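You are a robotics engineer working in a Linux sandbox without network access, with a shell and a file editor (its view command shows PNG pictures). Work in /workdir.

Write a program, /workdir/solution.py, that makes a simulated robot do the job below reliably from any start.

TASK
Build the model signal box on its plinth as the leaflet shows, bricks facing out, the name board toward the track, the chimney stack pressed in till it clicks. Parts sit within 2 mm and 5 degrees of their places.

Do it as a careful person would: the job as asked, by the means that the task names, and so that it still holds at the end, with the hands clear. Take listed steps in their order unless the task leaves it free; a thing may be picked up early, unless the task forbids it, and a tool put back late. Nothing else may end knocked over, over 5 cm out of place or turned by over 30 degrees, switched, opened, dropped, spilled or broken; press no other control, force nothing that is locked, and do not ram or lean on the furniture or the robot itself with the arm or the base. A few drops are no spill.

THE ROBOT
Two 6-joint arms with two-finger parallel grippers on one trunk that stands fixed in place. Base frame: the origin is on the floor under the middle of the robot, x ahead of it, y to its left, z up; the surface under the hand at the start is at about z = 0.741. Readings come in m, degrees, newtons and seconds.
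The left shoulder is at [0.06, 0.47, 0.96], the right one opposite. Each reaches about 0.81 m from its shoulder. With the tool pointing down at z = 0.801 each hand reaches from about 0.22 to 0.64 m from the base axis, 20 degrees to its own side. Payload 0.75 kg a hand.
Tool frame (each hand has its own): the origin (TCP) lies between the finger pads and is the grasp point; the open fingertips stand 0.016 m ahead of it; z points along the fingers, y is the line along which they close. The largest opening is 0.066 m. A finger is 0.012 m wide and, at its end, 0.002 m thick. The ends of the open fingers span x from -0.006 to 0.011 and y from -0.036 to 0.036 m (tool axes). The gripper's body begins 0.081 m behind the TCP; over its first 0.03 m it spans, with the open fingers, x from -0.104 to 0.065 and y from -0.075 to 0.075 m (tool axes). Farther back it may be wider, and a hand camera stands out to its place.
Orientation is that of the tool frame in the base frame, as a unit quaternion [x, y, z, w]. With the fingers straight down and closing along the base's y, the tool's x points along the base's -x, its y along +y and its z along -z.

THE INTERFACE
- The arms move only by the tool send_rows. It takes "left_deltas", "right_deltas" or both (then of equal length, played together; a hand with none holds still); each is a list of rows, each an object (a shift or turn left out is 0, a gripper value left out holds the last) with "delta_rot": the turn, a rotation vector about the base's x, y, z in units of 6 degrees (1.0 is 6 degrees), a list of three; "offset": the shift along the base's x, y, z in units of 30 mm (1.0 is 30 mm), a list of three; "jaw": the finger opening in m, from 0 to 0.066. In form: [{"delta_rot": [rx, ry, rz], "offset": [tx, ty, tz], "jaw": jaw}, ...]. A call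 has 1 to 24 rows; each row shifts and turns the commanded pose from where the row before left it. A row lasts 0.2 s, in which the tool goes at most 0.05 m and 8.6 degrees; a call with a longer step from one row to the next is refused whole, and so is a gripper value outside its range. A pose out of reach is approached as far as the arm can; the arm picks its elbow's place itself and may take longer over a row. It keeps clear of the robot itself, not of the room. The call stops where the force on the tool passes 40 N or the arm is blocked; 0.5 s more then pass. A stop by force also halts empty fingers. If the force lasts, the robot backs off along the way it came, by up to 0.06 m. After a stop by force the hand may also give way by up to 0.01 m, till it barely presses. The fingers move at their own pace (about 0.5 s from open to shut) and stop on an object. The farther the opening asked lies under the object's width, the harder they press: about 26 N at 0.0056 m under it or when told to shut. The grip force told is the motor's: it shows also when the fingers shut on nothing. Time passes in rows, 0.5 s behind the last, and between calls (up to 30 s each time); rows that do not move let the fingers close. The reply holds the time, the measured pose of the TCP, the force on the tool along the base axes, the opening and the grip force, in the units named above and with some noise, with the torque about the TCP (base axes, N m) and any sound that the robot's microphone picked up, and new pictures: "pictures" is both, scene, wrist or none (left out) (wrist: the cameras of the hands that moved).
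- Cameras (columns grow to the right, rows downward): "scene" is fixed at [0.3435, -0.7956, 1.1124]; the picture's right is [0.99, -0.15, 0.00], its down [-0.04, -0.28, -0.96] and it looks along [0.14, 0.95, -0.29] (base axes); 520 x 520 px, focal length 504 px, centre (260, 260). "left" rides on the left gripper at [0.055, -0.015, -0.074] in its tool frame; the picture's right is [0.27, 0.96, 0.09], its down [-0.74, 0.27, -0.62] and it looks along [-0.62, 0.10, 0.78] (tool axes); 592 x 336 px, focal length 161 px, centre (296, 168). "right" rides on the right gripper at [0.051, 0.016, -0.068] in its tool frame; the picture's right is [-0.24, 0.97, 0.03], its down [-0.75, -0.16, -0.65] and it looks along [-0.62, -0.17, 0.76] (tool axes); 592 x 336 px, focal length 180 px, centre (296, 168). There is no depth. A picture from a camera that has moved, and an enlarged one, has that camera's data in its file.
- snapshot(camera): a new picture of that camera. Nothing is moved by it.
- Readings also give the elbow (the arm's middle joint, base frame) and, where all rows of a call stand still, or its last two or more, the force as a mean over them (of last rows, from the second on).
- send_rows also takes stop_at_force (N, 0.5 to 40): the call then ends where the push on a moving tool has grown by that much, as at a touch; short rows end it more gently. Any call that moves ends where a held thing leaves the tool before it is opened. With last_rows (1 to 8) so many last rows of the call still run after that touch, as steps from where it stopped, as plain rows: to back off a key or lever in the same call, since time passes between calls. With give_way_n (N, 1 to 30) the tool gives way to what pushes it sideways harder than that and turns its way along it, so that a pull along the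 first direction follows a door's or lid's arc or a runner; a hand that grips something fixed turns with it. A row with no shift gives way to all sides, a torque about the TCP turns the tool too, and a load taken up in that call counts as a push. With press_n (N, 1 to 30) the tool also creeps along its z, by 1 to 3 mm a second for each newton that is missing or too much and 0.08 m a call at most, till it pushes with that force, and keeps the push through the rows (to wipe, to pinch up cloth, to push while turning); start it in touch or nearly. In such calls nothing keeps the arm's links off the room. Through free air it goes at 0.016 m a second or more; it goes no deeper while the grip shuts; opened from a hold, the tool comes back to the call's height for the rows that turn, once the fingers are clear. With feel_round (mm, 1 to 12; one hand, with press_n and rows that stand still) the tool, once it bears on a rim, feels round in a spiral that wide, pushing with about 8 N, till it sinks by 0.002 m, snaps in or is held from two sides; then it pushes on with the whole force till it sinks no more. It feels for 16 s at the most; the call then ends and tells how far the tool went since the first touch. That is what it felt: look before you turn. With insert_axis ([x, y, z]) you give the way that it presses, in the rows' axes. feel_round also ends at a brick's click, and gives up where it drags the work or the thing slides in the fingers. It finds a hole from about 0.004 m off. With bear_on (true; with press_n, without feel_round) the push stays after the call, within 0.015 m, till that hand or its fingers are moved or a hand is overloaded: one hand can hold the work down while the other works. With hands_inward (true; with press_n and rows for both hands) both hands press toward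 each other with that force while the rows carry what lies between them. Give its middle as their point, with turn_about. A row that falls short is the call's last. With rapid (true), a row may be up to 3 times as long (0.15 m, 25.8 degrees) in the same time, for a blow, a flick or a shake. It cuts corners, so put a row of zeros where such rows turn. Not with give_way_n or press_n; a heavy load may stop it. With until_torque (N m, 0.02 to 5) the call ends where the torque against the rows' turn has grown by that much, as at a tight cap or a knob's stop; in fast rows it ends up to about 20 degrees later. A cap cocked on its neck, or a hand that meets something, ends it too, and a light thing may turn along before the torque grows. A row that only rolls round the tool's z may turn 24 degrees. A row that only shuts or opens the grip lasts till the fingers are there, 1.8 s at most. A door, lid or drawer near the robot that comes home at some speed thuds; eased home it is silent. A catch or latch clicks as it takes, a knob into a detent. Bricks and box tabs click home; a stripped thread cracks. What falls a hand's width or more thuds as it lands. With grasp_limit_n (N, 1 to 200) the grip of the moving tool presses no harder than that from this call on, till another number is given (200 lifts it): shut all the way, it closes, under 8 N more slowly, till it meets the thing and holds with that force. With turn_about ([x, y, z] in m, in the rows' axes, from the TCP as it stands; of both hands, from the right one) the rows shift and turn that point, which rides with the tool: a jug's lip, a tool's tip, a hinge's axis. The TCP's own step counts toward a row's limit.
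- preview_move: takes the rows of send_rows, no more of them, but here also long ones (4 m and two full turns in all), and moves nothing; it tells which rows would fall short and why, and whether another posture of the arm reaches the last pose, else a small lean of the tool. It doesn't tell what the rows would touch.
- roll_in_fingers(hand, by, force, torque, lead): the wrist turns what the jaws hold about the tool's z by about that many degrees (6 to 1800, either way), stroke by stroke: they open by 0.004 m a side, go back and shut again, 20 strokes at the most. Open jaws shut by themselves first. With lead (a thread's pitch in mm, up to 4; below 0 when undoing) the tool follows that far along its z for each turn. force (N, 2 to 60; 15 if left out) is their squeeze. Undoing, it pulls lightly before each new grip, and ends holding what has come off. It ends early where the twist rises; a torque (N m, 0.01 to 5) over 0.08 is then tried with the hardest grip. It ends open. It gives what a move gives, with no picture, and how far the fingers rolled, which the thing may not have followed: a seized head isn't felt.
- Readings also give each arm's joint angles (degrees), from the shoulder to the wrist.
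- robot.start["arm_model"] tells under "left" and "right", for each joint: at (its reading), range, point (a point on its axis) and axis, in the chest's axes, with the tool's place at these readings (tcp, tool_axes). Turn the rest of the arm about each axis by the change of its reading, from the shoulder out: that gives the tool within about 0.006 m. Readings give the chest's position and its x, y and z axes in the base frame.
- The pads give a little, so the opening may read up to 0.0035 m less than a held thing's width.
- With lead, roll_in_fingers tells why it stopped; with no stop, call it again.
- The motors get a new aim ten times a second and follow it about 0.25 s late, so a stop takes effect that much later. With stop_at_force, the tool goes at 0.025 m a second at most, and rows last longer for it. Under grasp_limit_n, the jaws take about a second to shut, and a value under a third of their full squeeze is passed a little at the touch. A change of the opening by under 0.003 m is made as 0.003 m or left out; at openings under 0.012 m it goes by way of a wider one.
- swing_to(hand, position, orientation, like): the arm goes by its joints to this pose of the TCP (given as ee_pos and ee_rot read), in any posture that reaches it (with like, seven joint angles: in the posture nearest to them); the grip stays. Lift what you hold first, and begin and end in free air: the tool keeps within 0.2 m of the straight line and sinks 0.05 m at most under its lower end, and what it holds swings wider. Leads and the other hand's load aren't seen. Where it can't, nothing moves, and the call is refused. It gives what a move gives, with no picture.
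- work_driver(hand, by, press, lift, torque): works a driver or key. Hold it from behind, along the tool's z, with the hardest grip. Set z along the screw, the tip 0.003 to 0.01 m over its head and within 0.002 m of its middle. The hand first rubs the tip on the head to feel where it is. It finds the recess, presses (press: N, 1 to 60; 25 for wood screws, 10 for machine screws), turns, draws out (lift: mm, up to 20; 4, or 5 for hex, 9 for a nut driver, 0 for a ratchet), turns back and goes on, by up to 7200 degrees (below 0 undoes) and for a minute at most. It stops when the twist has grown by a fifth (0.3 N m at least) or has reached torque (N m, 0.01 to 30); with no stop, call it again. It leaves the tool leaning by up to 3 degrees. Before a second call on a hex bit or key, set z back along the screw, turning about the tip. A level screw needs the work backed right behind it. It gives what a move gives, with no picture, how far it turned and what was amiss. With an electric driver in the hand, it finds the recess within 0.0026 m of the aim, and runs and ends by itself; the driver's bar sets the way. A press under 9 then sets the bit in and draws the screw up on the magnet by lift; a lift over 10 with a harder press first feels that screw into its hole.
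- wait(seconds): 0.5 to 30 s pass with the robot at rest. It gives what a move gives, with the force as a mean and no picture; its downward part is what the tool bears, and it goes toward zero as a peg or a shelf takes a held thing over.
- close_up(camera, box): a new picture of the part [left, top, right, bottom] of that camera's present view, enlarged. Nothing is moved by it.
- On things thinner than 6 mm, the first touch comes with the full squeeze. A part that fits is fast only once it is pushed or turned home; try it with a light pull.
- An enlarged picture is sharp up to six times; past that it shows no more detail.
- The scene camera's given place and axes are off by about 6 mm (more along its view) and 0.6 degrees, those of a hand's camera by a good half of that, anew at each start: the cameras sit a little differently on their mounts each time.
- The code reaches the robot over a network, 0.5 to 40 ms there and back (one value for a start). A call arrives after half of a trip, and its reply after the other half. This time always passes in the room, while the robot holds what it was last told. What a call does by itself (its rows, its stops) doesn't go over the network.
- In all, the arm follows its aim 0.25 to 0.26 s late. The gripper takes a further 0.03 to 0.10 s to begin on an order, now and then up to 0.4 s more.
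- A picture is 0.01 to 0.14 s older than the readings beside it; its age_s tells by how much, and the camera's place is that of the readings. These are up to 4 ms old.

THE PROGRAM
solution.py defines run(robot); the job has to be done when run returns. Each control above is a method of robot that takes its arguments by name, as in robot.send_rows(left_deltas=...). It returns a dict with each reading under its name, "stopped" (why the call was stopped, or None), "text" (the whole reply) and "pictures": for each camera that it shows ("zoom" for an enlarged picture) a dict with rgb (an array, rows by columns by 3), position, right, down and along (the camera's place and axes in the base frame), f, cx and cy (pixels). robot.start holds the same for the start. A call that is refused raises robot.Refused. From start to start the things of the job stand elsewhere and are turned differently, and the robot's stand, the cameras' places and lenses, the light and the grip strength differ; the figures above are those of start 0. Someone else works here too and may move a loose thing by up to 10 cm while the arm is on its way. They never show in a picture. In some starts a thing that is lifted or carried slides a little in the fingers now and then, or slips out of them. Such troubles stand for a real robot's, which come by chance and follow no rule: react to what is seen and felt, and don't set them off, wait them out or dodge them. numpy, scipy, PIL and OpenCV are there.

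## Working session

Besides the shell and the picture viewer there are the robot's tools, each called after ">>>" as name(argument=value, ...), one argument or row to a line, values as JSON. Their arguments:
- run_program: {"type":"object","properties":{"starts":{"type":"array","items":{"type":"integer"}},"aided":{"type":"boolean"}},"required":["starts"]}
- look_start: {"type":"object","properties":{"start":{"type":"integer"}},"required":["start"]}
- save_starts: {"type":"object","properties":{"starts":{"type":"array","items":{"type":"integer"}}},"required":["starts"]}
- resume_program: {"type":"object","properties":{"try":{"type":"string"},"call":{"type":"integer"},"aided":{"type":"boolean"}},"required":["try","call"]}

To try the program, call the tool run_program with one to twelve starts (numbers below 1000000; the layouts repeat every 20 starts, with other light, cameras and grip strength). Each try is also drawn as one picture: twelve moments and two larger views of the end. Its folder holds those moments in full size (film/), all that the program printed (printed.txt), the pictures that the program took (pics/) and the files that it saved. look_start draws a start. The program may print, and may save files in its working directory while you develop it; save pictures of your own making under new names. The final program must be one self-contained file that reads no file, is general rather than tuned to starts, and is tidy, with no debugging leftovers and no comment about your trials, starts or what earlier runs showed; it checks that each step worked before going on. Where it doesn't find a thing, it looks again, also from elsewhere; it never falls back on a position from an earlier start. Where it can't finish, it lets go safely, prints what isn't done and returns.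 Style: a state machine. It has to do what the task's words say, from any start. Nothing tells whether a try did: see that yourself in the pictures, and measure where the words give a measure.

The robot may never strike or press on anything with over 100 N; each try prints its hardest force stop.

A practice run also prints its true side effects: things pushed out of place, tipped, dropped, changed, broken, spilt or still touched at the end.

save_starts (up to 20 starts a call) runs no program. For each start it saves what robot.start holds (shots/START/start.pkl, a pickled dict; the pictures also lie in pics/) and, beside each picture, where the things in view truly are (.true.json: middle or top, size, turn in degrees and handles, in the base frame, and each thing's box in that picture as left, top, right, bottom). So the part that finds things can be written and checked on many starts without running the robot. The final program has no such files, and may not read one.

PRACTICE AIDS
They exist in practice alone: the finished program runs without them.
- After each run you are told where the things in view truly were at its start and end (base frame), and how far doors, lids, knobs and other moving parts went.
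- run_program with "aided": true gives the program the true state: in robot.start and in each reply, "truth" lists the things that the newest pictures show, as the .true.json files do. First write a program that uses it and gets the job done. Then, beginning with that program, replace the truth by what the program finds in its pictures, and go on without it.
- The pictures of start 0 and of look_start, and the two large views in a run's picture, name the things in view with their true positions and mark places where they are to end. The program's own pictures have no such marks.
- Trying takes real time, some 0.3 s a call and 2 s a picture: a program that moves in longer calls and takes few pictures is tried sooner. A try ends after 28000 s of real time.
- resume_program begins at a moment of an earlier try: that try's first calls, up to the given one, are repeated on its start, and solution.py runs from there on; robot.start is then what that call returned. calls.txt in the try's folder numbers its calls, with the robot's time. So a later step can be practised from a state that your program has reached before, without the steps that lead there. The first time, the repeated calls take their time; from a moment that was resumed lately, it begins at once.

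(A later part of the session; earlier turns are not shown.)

```bash
cd /workdir && cat src/00_head.py src/10_geometry.py src/20_kit.py
```

```text
"""Builds the model signal box on its plinth.

Both arms are first calibrated against the plinth with their own cameras. Then a state machine
takes the parts in the leaflet's order: it finds one, plans a grasp, picks it up, measures how it
lies in the fingers, feeds it into its seat and checks in pictures that it sits there.

Lengths are in millimetres. A pose is a 4 x 4 matrix, in the base frame unless said otherwise.
"""

import copy
import dataclasses
import enum
import functools
import itertools

import cv2
import numpy as np
from numpy.linalg import inv
from scipy.spatial import ConvexHull
from scipy.spatial.distance import cdist
from scipy.spatial.transform import Rotation


# ---------------------------------------------------------------------------------------------
# Rigid motions
# ---------------------------------------------------------------------------------------------

X, Y, Z = np.eye(3)
STILL = np.eye(4)


def unit(v):
    v = np.asarray(v, float)
    return v / np.maximum(np.linalg.norm(v, axis=-1, keepdims=True), 1e-12)


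def rot(vector):
    return cv2.Rodrigues(np.asarray(vector, float))[0]


def rotvec(R):
    return Rotation.from_matrix(R).as_rotvec()


def pose(R=np.eye(3), p=(0, 0, 0)):
    T = np.eye(4)
    T[:3, :3], T[:3, 3] = R, p
    return T


def shift(p):
    return pose(p=p)


def turn(axis, degrees):
    return pose(rot(np.asarray(axis) * np.radians(degrees)))


def apply(T, points):
    if T.ndim > 2:
        return points @ T[..., :3, :3].swapaxes(-1, -2) + T[..., None, :3, 3]
    return np.asarray(points, float) @ T[:3, :3].T + T[:3, 3]


def twist(T):
    """A small motion as shift and rotation vector."""
    return np.r_[T[:3, 3], rotvec(T[:3, :3])]


def untwist(v):
    return pose(rot(v[3:]), v[:3])


def angle(A, B):
    """The turn between two poses, in degrees."""
    return np.degrees(np.arccos(np.clip((np.sum(A[:3, :3] * B[:3, :3]) - 1) / 2, -1, 1)))


def apart(A, B):
    return np.linalg.norm(A[:3, 3] - B[:3, 3])


def about(point, R):
    return pose(R[:3, :3], point - R[:3, :3] @ point)


def facing(point, direction):
    """A pose at the point with its z along the direction."""
    return pose(Rotation.align_vectors(direction, Z)[0].as_matrix(), point)


def between(A, B, steps):
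    """Evenly spaced poses that lead from one pose to another."""
    swing = rotvec(B[:3, :3] @ A[:3, :3].T)
    return [pose(rot(swing * t) @ A[:3, :3], A[:3, 3] + t * (B[:3, 3] - A[:3, 3]))
            for t in np.arange(1, steps + 1) / steps]


# ---------------------------------------------------------------------------------------------
# Shapes made of convex solids
# ---------------------------------------------------------------------------------------------

class Solid:
    """The hull of some corners. Trim shows in pictures, but neither hides nor hits anything."""

    def __init__(self, corners, material, trim=False):
        self.corners = np.array(corners, float)
        self.material = MATERIALS.index(material)
        planes = ConvexHull(self.corners).equations
        self.planes = planes[np.unique(planes.round(5) + 0.0, axis=0, return_index=True)[1]]
        self.on = np.abs(self.planes[:, :3] @ self.corners.T + self.planes[:, 3:]) < 1e-4
        self.paint = np.ptp(self.corners, axis=0).min() < 0.35
        self.trim = trim or self.paint

    def edges(self):
        for i, j in itertools.combinations(range(len(self.planes)), 2):
            shared = self.corners[self.on[i] & self.on[j]]
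            if len(shared) == 2:
                yield shared[0], shared[1], self.planes[i, :3], self.planes[j, :3]


def box(xs, ys, zs, material, trim=False):
    """A block; a single number stands for a span from minus to plus that much."""
    spans = [(-s, s) if np.isscalar(s) else s for s in (xs, ys, zs)]
    return Solid(list(itertools.product(*spans)), material, trim)


def drum(radius, zs, material, at=(0, 0), trim=False):
    ring = np.arange(16) * np.pi / 8
    return Solid([(at[0] + radius * np.cos(a), at[1] + radius * np.sin(a), z)
                  for a in ring for z in zs], material, trim)


def holed(xs, ys, zs, holes, material):
    """A slab with rectangular holes (xs, ys), cut into blocks."""
    cuts = sorted({*xs, *(x for hole in holes for x in hole[0])})
    blocks = []
    for strip in zip(cuts, cuts[1:]):
        stops = sorted([*ys, *(y for hx, hy in holes if hx[0] < np.mean(strip) < hx[1] for y in hy)])
        blocks += [box(strip, span, zs, material) for span in zip(stops[::2], stops[1::2])]
    return blocks


class Shape:
    """A union of solids, with the edges and surface points that can show in a picture."""

    def __init__(self, solids, spacing):
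        self.solids = solids
        runs = [run for solid in solids for edge in solid.edges() for run in self._runs(solid, *edge)]
        self.ends, self.inward, self.normals, self.sides = (np.array(c) for c in zip(*runs))
        surface = [np.concatenate(c) for c in zip(*(self._surface(s, spacing) for s in solids))]
        mixed = np.argsort(np.arange(len(surface[0])) * 0.618034 % 1)
        self.points, self.facing, self.materials = (c[mixed] for c in surface)
        bulk = [s for s in solids if not s.trim]
        self.hulls = [s.planes for s in bulk]
        self.lumps = [s.corners for s in bulk]
        corners = np.concatenate(self.lumps)
        self.corners = corners[ConvexHull(corners).vertices]
        self.low, self.high = corners.min(0), corners.max(0)
        self.middle = (self.low + self.high) / 2
        self.radius = np.linalg.norm(self.high - self.low) / 2

    def scaled(self, factor):
        other = copy.copy(self)
        for name in ('ends', 'points', 'corners', 'low', 'high', 'middle', 'radius'):
            setattr(other, name, getattr(self, name) * factor)
        other.hulls = [planes * [1, 1, 1, factor] for planes in self.hulls]
        other.lumps = [corners * factor for corners in self.lumps]
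        return other

    def _material_at(self, points, paint):
        found = np.full(len(points), -1)
        low, high = points.min(0), points.max(0)
        for s in self.solids:
            if (paint or not s.paint) and (s.corners.min(0) < high).all() and (s.corners.max(0) > low).all():
                found[(points @ s.planes[:, :3].T + s.planes[:, 3]).max(1) < 0] = s.material
        return found

    def _runs(self, solid, a, b, n1, n2):
        """The stretches of a solid's edge that are edges of the union too. Each comes with the
        direction, normal and material of the face on either side."""
        length = np.linalg.norm(b - a)
        if length < 0.6:
            return
        count = int(min(length * 2, 200)) + 1
        p = a + np.outer((np.arange(count) + 0.5) / count, b - a)
        d1, d2 = unit(n1 * (n1 @ n2) - n2), unit(n2 * (n1 @ n2) - n1)
        if solid.paint:
            if abs(n2[np.ptp(solid.corners, axis=0).argmin()]) > 0.9:
                n1, d1 = n2, d2
            probes = [p + 0.1 * d1 + 0.1 * n1, p - 0.1 * d1 - 0.4 * n1]
        else:
            probes = [p + 0.1 * (u * d + v * n) for d, n in ((d1, n1), (d2, n2))
                      for u, v in ((1, 1), (-1, 1), (-1, -1))]
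        kinds = zip(*(self._material_at(q, False) for q in probes))
        own, done = solid.material, 0
        for kind, group in itertools.groupby(kinds):
            ends = a + np.outer(np.array([done, done := done + len(list(group))]) / count, b - a)
            if solid.paint:
                if kind[0] < 0 <= kind[1]:
                    yield ends, (d1, -d1), (n1, n1), (own, kind[1])
            elif kind[0] < 0 and kind[3] < 0:
                yield ends, (d1, d2), (n1, n2), (own, own)
            elif kind[0] < 0 or kind[3] < 0:
                d, n, above, beyond = (d1, n1, *kind[1:3]) if kind[0] < 0 else (d2, n2, *kind[4:])
                if above >= 0:
                    yield ends, (d, n), (n, d), (own, above)
                elif beyond > own:
                    yield ends, (d, -d), (n, n), (own, beyond)

    def _surface(self, solid, spacing):
        points, normals = [], []
        for plane, on in zip(solid.planes, solid.on):
            face = solid.corners[on]
            u = unit(min(face[1:] - face[0], key=np.linalg.norm))
            axes = np.array([u, np.cross(plane[:3], u)])
            flat = (face - face[0]) @ axes.T
            count = int(np.prod(np.ptp(flat, axis=0)) / spacing ** 2 + 0.5)
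            spread = (0.5 + np.outer(np.arange(count), [0.7548777, 0.5698403])) % 1
            points.append(face[0] + (flat.min(0) + spread * np.ptp(flat, axis=0)) @ axes)
            normals.append(np.tile(plane[:3], (count, 1)))
        p, n = np.concatenate(points), np.concatenate(normals)
        keep = (p @ solid.planes[:, :3].T + solid.planes[:, 3]).max(1, initial=-1) < 1e-3
        if len(p):
            keep &= self._material_at(p + 0.02 * n, True) < 0
        return p[keep], n[keep], np.full(keep.sum(), solid.material)

    def hides(self, points, eye):
        """Whether the shape lies between each point and the eye."""
        hidden = np.zeros(len(points), bool)
        reach = np.linalg.norm(eye - points, axis=1)
        rays = (eye - points) / reach[:, None]
        to_middle = self.middle - points
        along = np.clip(np.sum(to_middle * rays, 1), 0, reach)
        near = np.flatnonzero(np.linalg.norm(to_middle - along[:, None] * rays, axis=1) < self.radius)
        if len(near):
            p, r, far = points[near].T, rays[near].T, reach[near]
            for planes in self.hulls:
                rate = planes[:, :3] @ r + 1e-12
                t = -(planes[:, :3] @ p + planes[:, 3:] + 0.03) / rate
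                enter = np.where(rate < 0, t, 0).max(0)
                leave = np.where(rate > 0, t, far).min(0)
                hidden[near[leave > np.maximum(enter, 0) + 0.05]] = True
        return hidden

    def distance(self, points):
        """About how far each point is from the shape; below zero inside it."""
        return np.min([(planes[:, :3] @ points.T + planes[:, 3:]).max(0) for planes in self.hulls], 0)


class Body:
    """A shape at a pose."""

    def __init__(self, shape, T):
        self.shape, self.T = shape, T

    @property
    def middle(self):
        return apply(self.T, self.shape.middle)

    def moved(self, motion):
        return Body(self.shape, motion @ self.T)

    def surroundings(self, margin):
        """The corners of a box round the body."""
        return apply(self.T, list(itertools.product(*zip(self.shape.low - margin, self.shape.high + margin))))

    def hides(self, points, eye):
        back = inv(self.T)
        return self.shape.hides(apply(back, points), apply(back, eye))

    def distance(self, points):
        return self.shape.distance(apply(inv(self.T), points))


# ---------------------------------------------------------------------------------------------
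# The kit at its full size. Each part has x along the track, y away from it and z up from its foot.
# ---------------------------------------------------------------------------------------------

BOX_X, BOX_Y, GROUND = -22, 13, 14     # middle of the building and top of the plinth
PIT = ((32.2, 78.8), (4.7, 21.3))
STOVE_SOCKET, DESK_SOCKET = ((-38.8, -25.2), (2.2, 15.8)), ((3.7, 24.3), (3.2, 15.8))
LEVER_SOCKET = ((-29.3, 17.3), (-15.8, -3.2))
CHIMNEY_SOCKET = ((-38.25, -25.75), (3.75, 16.25))

# Redness, blueness and brightness of each material against the board's wood, then their spreads.
TONES = {
    'wood': (0, 0, 0, .03, .05, .17), 'table': (-.1, .21, -.08, .03, .04, .17),
    'rack': (.08, .03, -.5, .05, .06, .25), 'ballast': (-.1, .21, -.3, .04, .05, .2),
    'stone': (-.09, .17, -.05, .04, .05, .3), 'concrete': (-.09, .16, .08, .03, .04, .2),
    'grass': (-.4, -.2, -.46, .07, .08, .2), 'sleeper': (-.02, .17, -.65, .06, .05, .25),
    'steel': (-.1, .2, 0, .05, .06, .35), 'brick': (.2, .12, -.3, .16, .08, .33),
    'plaster': (-.17, .33, .5, .04, .06, .3), 'green': (-.48, -.02, -.65, .15, .12, .28),
    'deck': (.1, -.12, -.3, .05, .09, .25), 'iron': (-.14, .3, -.95, .06, .08, .25),
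    'cream': (-.09, .12, .2, .04, .06, .3), 'sign': (.35, .28, -.5, .25, .1, .4),
    'slate': (-.2, .36, -.62, .04, .05, .22), 'ridge': (.25, .13, -.39, .12, .08, .2),
    'lead': (-.18, .35, -.15, .05, .06, .25), 'tread': (.13, -.02, -.5, .1, .08, .38),
    'walnut': (.13, .09, -.55, .08, .07, .25), 'drawer': (.15, -.04, -.25, .07, .08, .28),
    'paper': (-.13, .23, .35, .04, .04, .15), 'pot': (.33, .03, -.35, .12, .12, .3),
    'stack': (.37, .18, -.35, .22, .09, .28), 'yellow': (.05, -.7, -.2, .1, .5, .35),
    'red': (.7, .25, -.55, .4, .25, .3), 'blue': (-.45, .8, -.5, .25, .35, .3),
    'shade': (-.08, .1, -1, .12, .1, .35), 'finger': (-.14, .3, -.85, .06, .08, .4),
}
MATERIALS = list(TONES)
# Each material has two looks: lit from above, and darker and warmer on a side or in shadow.
LOOK_TONES = np.array([np.add(tone[:3], side) for tone in TONES.values() for side in (0, (.05, -.11, -.55))])
LOOK_SPREADS = np.array([np.multiply(tone[3:], side) for tone in TONES.values() for side in (1, 1.3)])


def mirrored(span):
    return (-span[1], -span[0]), span


def board_solids():
    solids = [box(320, (-102, 188), (-11, 0), 'wood')]
    for x, y, half in ((-195, -32, 15), (-275, -32, 15), (-235, 48, 40), (-235, 118, 40)):
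        solids += [box((x - half, x + half), np.add(y, rail), (0, 9), 'rack') for rail in mirrored((2, 8))]
    return solids


def plinth_solids():
    solids = [box(95, 57, (0, 8), 'stone'), *holed((-95, 95), (-57, 57), (8, GROUND), [PIT], 'ballast'),
              box(95, (42, 57), (GROUND, GROUND + 0.2), 'grass'),
              box((-63, 19), (-3, 29), (GROUND, GROUND + 0.1), 'concrete')]
    pier = (((41, 44.8), (12, 15.85)), ((41, 44.8), (20.15, 24)), ((44.8, 53), (15.85, 24)),
            ((49.15, 53), (12, 15.85)))
    solids += [box(np.add(BOX_X, x), np.add(BOX_Y, y), (GROUND, 62), 'brick')
               for xs, ys in pier for x in mirrored(xs) for y in mirrored(ys)]
    solids += [box((x - 1.55, x + 1.6), (-53, -23), (GROUND, 14.6), 'sleeper', True)
               for x in -93 + 8.25 * np.arange(23)]
    return solids + [box(95, (y - 0.6, y + 0.6), (14.6, 16.3), 'steel', True) for y in (-46.75, -29.25)]


def window(x, z, half):
    panes = [box(np.add(x, xs), (-2.1, -2), np.add(z, zs), 'iron')
             for xs in mirrored((0.5, half - 1.2)) for zs in mirrored((0.5, half + 1))]
    stones = [box((x - half - 1.5, x + half + 1.5), (-2.7, -1.7), zs, 'stone', True)
              for zs in ((z - half - 4.5, z - half - 2.4), (z + half + 2, z + half + 5.4))]
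    return [box((x - half, x + half), (-2, -1.7), (z - half - 2.4, z + half + 2), 'cream'),
            *panes, *stones]


def wall_solids(half, *fittings):
    return [box(half, 1.7, (0, 47.7), 'brick'), box(half - 4, (1.7, 1.8), (0, 47.7), 'plaster'), *fittings]


def floor_solids():
    sockets = [STOVE_SOCKET, DESK_SOCKET, LEVER_SOCKET]
    return [box(40.5, 15.5, (0, 6), 'shade'), box(53, 24, (6, 10), 'green'),
            *holed((-48.7, 48.7), (-19.7, 19.7), (10, 16), sockets, 'deck'),
            *(box(*socket, (10, 10.1), 'iron') for socket in sockets)]


def cabin_solids():
    solids = []
    for zs, material in (((0, 18), 'cream'), ((18, 20), 'green'), ((43, 50), 'cream')):
        solids += holed((-52, 52), (-23, 23), zs, [((-49, 49), (-20, 20))], material)
    for ys in mirrored((20, 23.02)):
        solids += [box((x - 1.4, x + 1.4), ys, (0, 49.8), 'green') for x in (-30, -10, 10, 30)]
    for xs in mirrored((49, 52.02)):
        solids += [box(xs, ys, (0, 49.8), 'green') for ys in (1.5, *mirrored((20, 23.02)))]
    return solids + [box(32, (-24, -23), (6, 16), 'sign', True), box((52, 52.4), 8, (2, 42), 'green', True)]


def roof_solids():
    slopes = [(x, y, 10) for x in (-57, 57) for y in (-28, 28)] + [(-32, 0, 26), (32, 0, 26)]
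    return [box(48, 19, (0, 6), 'shade'), box(57, 28, (6, 10), 'green'), Solid(slopes, 'slate'),
            box(33, 1.5, (25.2, 27.8), 'ridge'),
            *holed((-41.5, -22.5), (0.5, 19.5), (12, 33), [CHIMNEY_SOCKET], 'lead')]


def stair_solids():
    outline = ((-23, 6), (23, 6), (23, 10), (-13, 58), (-23, 58))
    solids = [box(23, 8, (0, 6), 'stone'), box((-23, -12), 6.5, (56.5, 58), 'tread')]
    solids += [Solid([(x, y, z) for x, z in outline for y in ys], 'green') for ys in mirrored((6.5, 8))]
    flight = ((22, 6), (22.9, 10), (-12.2, 56.8), (-17, 56.8))
    return solids + [Solid([(x, y, z) for x, z in flight for y in (-6.5, 6.5)], 'tread')]


def lever_solids():
    solids = [box(23, 6, (0, 17), 'iron')]
    colours = 'yellow red red blue iron blue red yellow'.split()
    for x, colour in zip(np.linspace(-19, 19, 8), colours):
        solids += [box((x - 1, x + 1), 1.2, (17, 30), colour),
                   box((x - 0.7, x + 0.7), 0.7, (30, 35), 'steel')]
    return solids


def desk_solids():
    drawers = [box(8, ys, (z, z + 4.2), 'drawer') for ys in mirrored((6, 6.2)) for z in (9, 14, 19)]
    return [box(10, 6, (0, 25), 'walnut'), box(6, 4, (25, 25.3), 'paper'), *drawers]


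def stove_solids():
    return [box(6.5, 6.5, (0, 7), 'iron'), drum(6.25, (7, 25), 'iron'), drum(2, (25, 40), 'iron')]


def chimney_solids():
    shaft = [(x * h, y * h, z) for x in (-1, 1) for y in (-1, 1) for h, z in ((5, 0), (6, 1), (6, 22.5))]
    return [Solid(shaft, 'stack'), box(7, 7, (22.5, 25), 'stone'), drum(2.6, (25, 33), 'pot')]


@dataclasses.dataclass(frozen=True)
class Part:
    """How a part looks, where it goes and how it can be handled."""

    solids: list
    parent: str          # what it is seated in
    seat: np.ndarray     # its pose there
    depth: float         # how far it slides in
    foot: tuple          # half the length and width of what slides in
    grips: tuple         # closing axis, width and places at which it can be pinched
    rests: tuple         # the directions of the sides on which it can lie, but for its foot
    folds: int = 1       # it looks the same after this fraction of a turn
    early: float = 3     # how far short of its seat it may be let go
    inset: tuple = (2.2, 2.2)    # how far inside the seat's corner its lowest corner first dips in
    tilt: tuple = (8, 8)         # the slopes of its foot at that moment, in degrees
    skew: float = 0              # and by how many degrees its far end is turned away from that corner's side
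    corners: tuple = ((1, 1), (1, -1), (-1, 1), (-1, -1))
    slant: float = 0             # how far it keeps off along x for each millimetre above its seat


def wall(half, x, y, yaw, *fittings):
    grips = [(Y, 3.4, [(a * half, 0, z) for a in (0, -0.25, 0.25) for z in (37, 42)])]
    if 2 * half < 50:
        grips.append((X, 2 * half, [(0, 0, 42)]))
    return Part(wall_solids(half, *fittings), 'plinth', shift((BOX_X + x, BOX_Y + y, GROUND)) @ turn(Z, yaw), 48,
                (half, 1.7), tuple(grips), (Y, -Y), early=18, inset=(1.3, 1.3), tilt=(90 / half, 9), skew=16 / half)


PARTS = {
    'flue wall': wall(44.3, 0, 18, 180, box((26, 42), (-6, -1.7), (12, 47.7), 'brick')),
    'two-window wall': wall(44.3, 0, -18, 0, *window(-20, 25.5, 8), *window(20, 25.5, 8)),
    'one-window wall': wall(15.3, 47, 0, 90, *window(0, 29.5, 6)),
    'door wall': wall(15.3, -47, 0, -90, box(8, (-2, -1.7), (0, 36), 'green'),
                      box(10, (-2.7, -1.7), (36, 40), 'stone', True)),
    'floor': Part(floor_solids(), 'plinth', shift((BOX_X, BOX_Y, 56)), 6, (40.5, 15.5),
                  ((Y, 48, [(0, 0, 8), (-15, 0, 8), (15, 0, 8)]),), (Z,), tilt=(1.8, 4)),
    'stairs': Part(stair_solids(), 'plinth', shift((55.5, 13, 8)), 6, (23, 8),
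                   ((Y, 16, [(-11, 0, 32), (-14, 0, 44), (-2, 0, 22)]),), (Y, -Y, -X),
                   inset=(1.8, 2), tilt=(4, 7), corners=((1, 1), (1, -1)), slant=0.3),
    'desk': Part(desk_solids(), 'floor', shift((14, 9.5, 10)), 6, (10, 6),
                 ((Y, 12, [(0, 0, 17)]), (X, 20, [(0, 0, 17)])), (Y, X, Z), folds=2, tilt=(5, 8)),
    'stove': Part(stove_solids(), 'floor', shift((-32, 9, 10)), 6, (6.5, 6.5),
                  ((Y, 12.5, [(0, 0, 18)]), (X, 12.5, [(0, 0, 18)])), (Y,), folds=4),
    'lever frame': Part(lever_solids(), 'floor', shift((-6, -9.5, 10)), 6, (23, 6),
                        ((Y, 12, [(0, 0, 13), (-6, 0, 13), (8, 0, 13)]), (X, 46, [(0, 0, 13)])), (Y, -Y),
                        tilt=(2.5, 8)),
    'cabin': Part(cabin_solids(), 'floor', shift((0, 0, 10)), 6, (49, 20),
                  ((Y, 46, [(0, 0, 43), (-20, 0, 43), (20, 0, 43)]),
                   (X, 3, [(-50.5, 0, 44), (50.5, 0, 44)])),
                  (Y, -Y, Z), inset=(-2.2, -1.8), tilt=(1.5, 3.5), corners=((1, 1), (-1, 1))),
    'roof': Part(roof_solids(), 'cabin', shift((0, 0, 44)), 6, (48, 19),
                 ((Y, 56, [(0, 0, 8), (-15, 0, 8), (15, 0, 8)]),), (Z + Y / 2, Z - Y / 2),
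                 inset=(1.5, 1.5), tilt=(1.5, 3.5)),
    'chimney': Part(chimney_solids(), 'roof', shift((-32, 10, 25)), 8, (6, 6),
                    ((Y, 12, [(0, 0, 17)]), (X, 12, [(0, 0, 17)])), (Y,), folds=4, inset=(1.8, 1.8), early=4),
}
GROUNDS = {'table': ([box(420, (-170, 240), (-12, -11), 'table')], 12),
           'board': (board_solids(), 8), 'plinth': (plinth_solids(), 3)}


@functools.cache
def full_size(name):
    return Shape(PARTS[name].solids, 1.2) if name in PARTS else Shape(*GROUNDS[name])
```

```bash
cd /workdir && cat src/30_vision.py
```

```text
# ---------------------------------------------------------------------------------------------
# Matching shapes with pictures
# ---------------------------------------------------------------------------------------------

def sample(image, pixels):
    """The image's values at an array of pixel positions; zero outside it."""
    flat = np.asarray(pixels, np.float32).reshape(len(pixels), -1, 2)
    return cv2.remap(image, flat, None, cv2.INTER_LINEAR).reshape(pixels.shape[:-1] + image.shape[2:])


class View:
    """A picture, its camera's pose and lens, and the pieces of the robot that stand in its way."""

    def __init__(self, camera, rgb, f, centre, T, blockers=()):
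        self.camera, self.rgb, self.f, self.centre, self.T = camera, rgb, f, centre, T
        self.blockers = list(blockers)
        self.size = np.array(rgb.shape[1::-1])
        self.cast = np.zeros(3, np.float32)
        self.free = np.ones(rgb.shape[:2], np.float32)
        self._cache = {}

    def _cached(self, key, make):
        if key not in self._cache:
            self._cache[key] = make()
        return self._cache[key]

    @property
    def eye(self):
        return self.T[:3, 3]

    @property
    def smooth(self):
        return self._cached('smooth', lambda: cv2.GaussianBlur(self.rgb.astype(np.float32), (0, 0), 0.7))

    @property
    def tones(self):
        """Redness, blueness and brightness, on a log scale."""
        mix = np.array([[1, -1, 0], [0, -1, 1], [1 / 3, 1 / 3, 1 / 3]])
        return self._cached('tones', lambda: cv2.transform(np.log(self.smooth + 10), mix))

    def project(self, points):
        q = apply(inv(self.T), points)
        return q[..., :2] / np.maximum(q[..., 2:], 0.01) * self.f + self.centre

    def pixels_per_mm(self, point):
        return self.f / max((point - self.eye) @ self.T[:3, 2], 1)

    def frames(self, points, border=3):
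        pixels = self.project(points)
        return ((pixels > border) & (pixels < self.size - 1 - border)).all(-1)

    def sees(self, points, bodies):
        seen = np.ones(len(points), bool)
        for body in bodies:
            seen[seen] = ~body.hides(points[seen], self.eye)
        return seen

    def reduced(self, factor):
        """The same view with pixels about that many times as large."""
        factor = 2 ** (max(round(2 * np.log2(factor)), 0) / 2)

        def make():
            rgb, free = (cv2.resize(image, None, fx=1 / factor, fy=1 / factor, interpolation=cv2.INTER_AREA)
                         for image in (self.rgb, self.free))
            small = View(self.camera, rgb, self.f / factor, (self.centre + 0.5) / factor - 0.5, self.T)
            small.cast, small.free = self.cast, free
            return small

        small = self._cached(factor, make)
        small.T, small.blockers = self.T, self.blockers
        return small

    def mask(self, bodies):
        """Leaves the pixels that these bodies and the blockers cover out of all searches."""
        self.free = np.ones_like(self.free)
        for body in (*self.blockers, *bodies):
            for corners in body.shape.lumps:
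                pixels = self.project(apply(body.T, corners))
                outline = cv2.convexHull(np.clip(pixels, -3e4, 3e4).round().astype(np.int32))
                cv2.fillConvexPoly(self.free, outline, 0)
        self.free = cv2.erode(self.free, np.ones((5, 5)))
        self._cache.clear()

    def balance(self, bodies):
        """Finds the picture's exposure and colour cast from the bodies that it is known to show."""
        differences = []
        for body in bodies:
            points, looks, _ = facets(self, body, bodies, 6000, True)
            if len(points):
                pixels = self.project(points)
                differences += list((sample(self.tones, pixels) - LOOK_TONES[looks])[sample(self.free, pixels) > 0.9])
        if len(differences) < 10:
            differences = self.tones[self.free > 0][::20] - LOOK_TONES[0]
        self.cast = np.median(differences, 0).astype(np.float32)
        self._cache.clear()

    def _likeness(self, look):
        def make():
            spread = LOOK_SPREADS[look]
            mix = np.c_[np.diag(1 / spread), -(LOOK_TONES[look] + self.cast) / spread]
            distance = cv2.transform(np.square(cv2.transform(self.tones, mix)), np.ones((1, 3)))
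            return np.float32(1 / spread.prod()) / np.square(np.square(1 + distance / 6))

        return self._cached(('likeness', look), make)

    def evidence(self, look):
        """From 1 where a pixel has that look to -1 where it has that of the board or the table."""
        def make():
            own = self._likeness(look)
            ground = sum(self._likeness(k) for k in range(4) if k // 2 != look // 2)
            return (own - ground - 20) / (own + ground + 40) * self.free

        return self._cached(('evidence', look), make)

    @property
    def grain(self):
        """The strength of the edges, as a vector at twice the angle of their normal."""
        def make():
            image = np.log(self.smooth + 25)
            gx, gy = cv2.Sobel(image, -1, 1, 0), cv2.Sobel(image, -1, 0, 1)
            xx, xy, yy = (cv2.transform(m, np.ones((1, 3))) for m in (gx * gx, gx * gy, gy * gy))
            return np.dstack([xx - yy, 2 * xy]) * (self.free / (xx + yy + 0.5))[..., None]

        return self._cached('grain', make)


def facets(view, body, bodies, most, framed):
    """Points of the body's surface that face the camera, with their looks and apparent areas."""
    shape = body.shape
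    points, normals = apply(body.T, shape.points[:most]), shape.facing[:most] @ body.T[:3, :3].T
    slant = np.sum(normals * unit(view.eye - points), 1)
    keep = (slant > 0.15) & (view.frames(points) if framed else True)
    keep[keep] = view.sees(points[keep], bodies)
    looks = 2 * shape.materials[:most] + (normals[:, 2] < 0.5)
    return points[keep], looks[keep], slant[keep]


class Outline:
    """Pieces of a body's edges, each some pixels long, that a view can see past the given bodies."""

    def __init__(self, view, body, bodies, length, framed=True):
        shape = body.shape
        ends = apply(body.T, shape.ends)
        span = np.linalg.norm(np.diff(view.project(ends), axis=1)[:, 0], axis=1)
        count = np.where(span > 2.5, np.clip(np.round(span / length), 1, 150), 0).astype(int)
        k = np.repeat(np.arange(len(count)), count)
        steps = (ends[k, 1] - ends[k, 0]) / count[k, None]
        points = ends[k, 0] + steps * (np.arange(len(k)) - (np.cumsum(count) - count)[k] + 0.5)[:, None]
        normals = shape.normals[k] @ body.T[:3, :3].T
        facing = np.einsum('nkj,nj->nk', normals, view.eye - points) > 0
        bend = np.sum(normals[:, 0] * normals[:, 1], 1)
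        rounded = (bend > 0.9) & (bend < 0.999) & facing.all(1)
        keep = facing.any(1) & ~rounded & (view.frames(points, 4) if framed else True)
        keep[keep] = view.sees(points[keep], bodies)
        self.points, self.runs = points[keep], k[keep]
        self.pixels = view.project(self.points)
        self.along = (view.project(self.points + 0.01 * steps[keep]) - self.pixels) * 100
        self.across = unit(self.along) @ np.array([[0, 1], [-1, 0]])
        crease = facing[keep].all(1) & (shape.sides[self.runs, 0] == shape.sides[self.runs, 1])
        self.weights = np.minimum(np.linalg.norm(self.along, axis=1) / length, 1) * np.where(crease, 0.5, 1)

    def steps_nearby(self, view, reach):
        """The steps in colour across each piece: how far off they lie and how clear they are."""
        across, along = np.arange(-reach - 2, reach + 3), np.linspace(-0.4, 0.4, 5)
        grid = (self.pixels[:, None, None] + self.along[:, None, None] * along[:, None, None]
                + self.across[:, None, None] * across[:, None])
        profile = sample(view.smooth, np.clip(grid, 0, view.size - 1)).mean(1)
        slope = np.linalg.norm((profile[:, 2:] - profile[:, :-2]) / (profile.mean(1, keepdims=True) + 25), axis=2)
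        before, at, after = slope[:, :-2], slope[:, 1:-1], slope[:, 2:]
        peak = (at >= before) & (at > after) & (at > 0.04)
        fraction = np.where(peak, 0.5 * (before - after) / np.minimum(before - 2 * at + after, -1e-6), 0)
        return across[2:-2] + fraction, np.where(peak, at / (at + 0.15), 0)


def sweep(views, bodies, motions, step, others=()):
    """How well the bodies match the views, in colours and edges, after each of these motions."""
    total, weight = np.zeros(len(motions)), np.full(len(motions), 0.3)
    for whole, body in itertools.product(views, bodies):
        scale = whole.pixels_per_mm(body.middle)
        inside = np.flatnonzero(whole.frames(apply(motions, body.middle[None])[:, 0], -0.5 * body.shape.radius * scale))
        if not len(inside):
            continue
        view = whole.reduced(step * scale / 2)
        lens = np.array([[view.f, 0, view.centre[0]], [0, view.f, view.centre[1]], [0, 0, 1]]) @ inv(view.T)[:3]
        lenses = np.ascontiguousarray((lens @ motions[inside]).transpose(1, 2, 0), np.float32)

        def read(image, points):
            u, v, w = np.c_[points, np.ones(len(points))].astype(np.float32) @ lenses
            w = np.maximum(w, 1)
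            return cv2.remap(image, u / w, v / w, cv2.INTER_LINEAR)

        points, looks, areas = facets(view, body, (*bodies, *others), 400, False)
        length = max(3.0, body.shape.radius * view.pixels_per_mm(body.middle) / 6)
        outline = Outline(view, body, (*bodies, *others), length, False)
        if len(points) < 10 or len(outline.points) < 5:
            continue
        colour = sum(areas[looks == k] @ read(view.evidence(k), points[looks == k]) for k in set(looks))
        nx, ny = outline.across.T
        wanted = np.c_[nx * nx - ny * ny, 2 * nx * ny] * (outline.weights / outline.weights.sum())[:, None]
        edges = np.einsum('nmk,nk->m', read(view.grain, outline.points), wanted.astype(np.float32))
        total[inside] += 0.5 * colour / areas.sum() + edges
        weight[inside] += read(view.free, points[::4]).mean(0)
    return total / weight


def grid(anchor, reach, step, turns=(0,), lifts=(0,)):
    """Motions that shift things over a disc in the anchor's x and y, turn them about its z and
    lift them along it."""
    marks = np.arange(-(reach // step), reach // step + 1) * step
    spots = [(x, y, z) for x in marks for y in marks for z in lifts if np.hypot(x, y) <= reach + step / 2]
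    local = np.tile([turn(Z, degrees) for degrees in turns], (len(spots), 1, 1))
    local[:, :3, 3] = np.repeat(spots, len(turns), 0)
    return anchor @ local @ inv(anchor)


def scan(views, bodies, starts, motions, step, others=()):
    """For each motion to start with, the best one to follow it: scores and whole motions, the best first."""
    found = []
    for start in starts:
        scores = sweep(views, [body.moved(start) for body in bodies], motions, step, others)
        found.append((scores.max(), motions[scores.argmax()] @ start))
    return sorted(found, key=lambda item: -item[0])


class Fit:
    """The common motion that lays some bodies' edges on those in the views. Beforehand it is known
    to about `spread` (three shifts, three turns in degrees) along and about the anchor's axes."""

    def __init__(self, views, bodies, others, anchor, spread, reaches=(6, 4, 3, 2), start=STILL):
        self.anchor, self.x = anchor, twist(inv(anchor) @ start @ anchor)
        prior = np.diag(1 / np.r_[spread[:3], np.radians(spread[3:])] ** 2)
        self.information, self.share, self.count = prior, 0.0, 0.0
        for reach in reaches:
            rows = [row for view in views for body in bodies if (row := self._rows(view, body, bodies, others, reach))]
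            if not rows:
                break
            slopes, offsets, clarity, weights = (np.concatenate(c) for c in zip(*rows))
            change, each = np.zeros(6), np.arange(len(slopes))
            for width in np.geomspace(reach / 2, max(reach / 5, 0.6), 6):
                votes = clarity / (1 + ((offsets - (slopes @ change)[:, None]) / width) ** 2 / 2) ** 2
                best = votes.argmax(1)
                trust = votes[each, best] * weights / width ** 2
                self.information = slopes.T * trust @ slopes + prior
                change = np.linalg.solve(self.information, slopes.T @ (trust * offsets[each, best]) - prior @ self.x)
            self.x = twist(untwist(change) @ untwist(self.x))
            self.count = weights.sum()
            self.share = weights @ (votes[each, best] > 0.1) / self.count

    @property
    def motion(self):
        return self.anchor @ untwist(self.x) @ inv(self.anchor)

    def _rows(self, view, body, bodies, others, reach):
        moved = [b.moved(self.motion) for b in bodies]
        outline = Outline(view, moved[bodies.index(body)], (*view.blockers, *moved, *others), 12)
        if not len(outline.points):
            return None
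        q = apply(inv(view.T), outline.points)
        pull = np.c_[outline.across, -np.sum(outline.across * q[:, :2], 1) / q[:, 2]] * (view.f / q[:, 2:])
        pull = pull @ view.T[:3, :3].T @ self.anchor[:3, :3]
        slopes = np.c_[pull, np.cross(apply(inv(self.anchor), outline.points), pull)]
        return slopes, *outline.steps_nearby(view, reach), outline.weights

    def doubt(self, points):
        """The largest uncertainty, in any direction, that is left in the places of these points."""
        covariance = inv(self.information)
        levers = [np.c_[np.eye(3), np.cross(np.eye(3), p).T] for p in apply(inv(self.anchor), points)]
        return max(np.sqrt(np.linalg.eigvalsh(lever @ covariance @ lever.T)[-1]) for lever in levers)


def best_fit(starts, *terms):
    """The best of the fits that begin with these motions; a very good one ends the search."""
    best = None
    for start in starts:
        fit = Fit(*terms, start=start)
        if not best or fit.share > best.share + 0.01:
            best = fit
        if best.share > 0.85:
            break
    return best


def nudges(T, size):
    """No motion, then shifts either way along the axes of a pose."""
    return [STILL, *(shift(sign * size * axis) for axis in T[:3, :3].T for sign in (1, -1))]
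```

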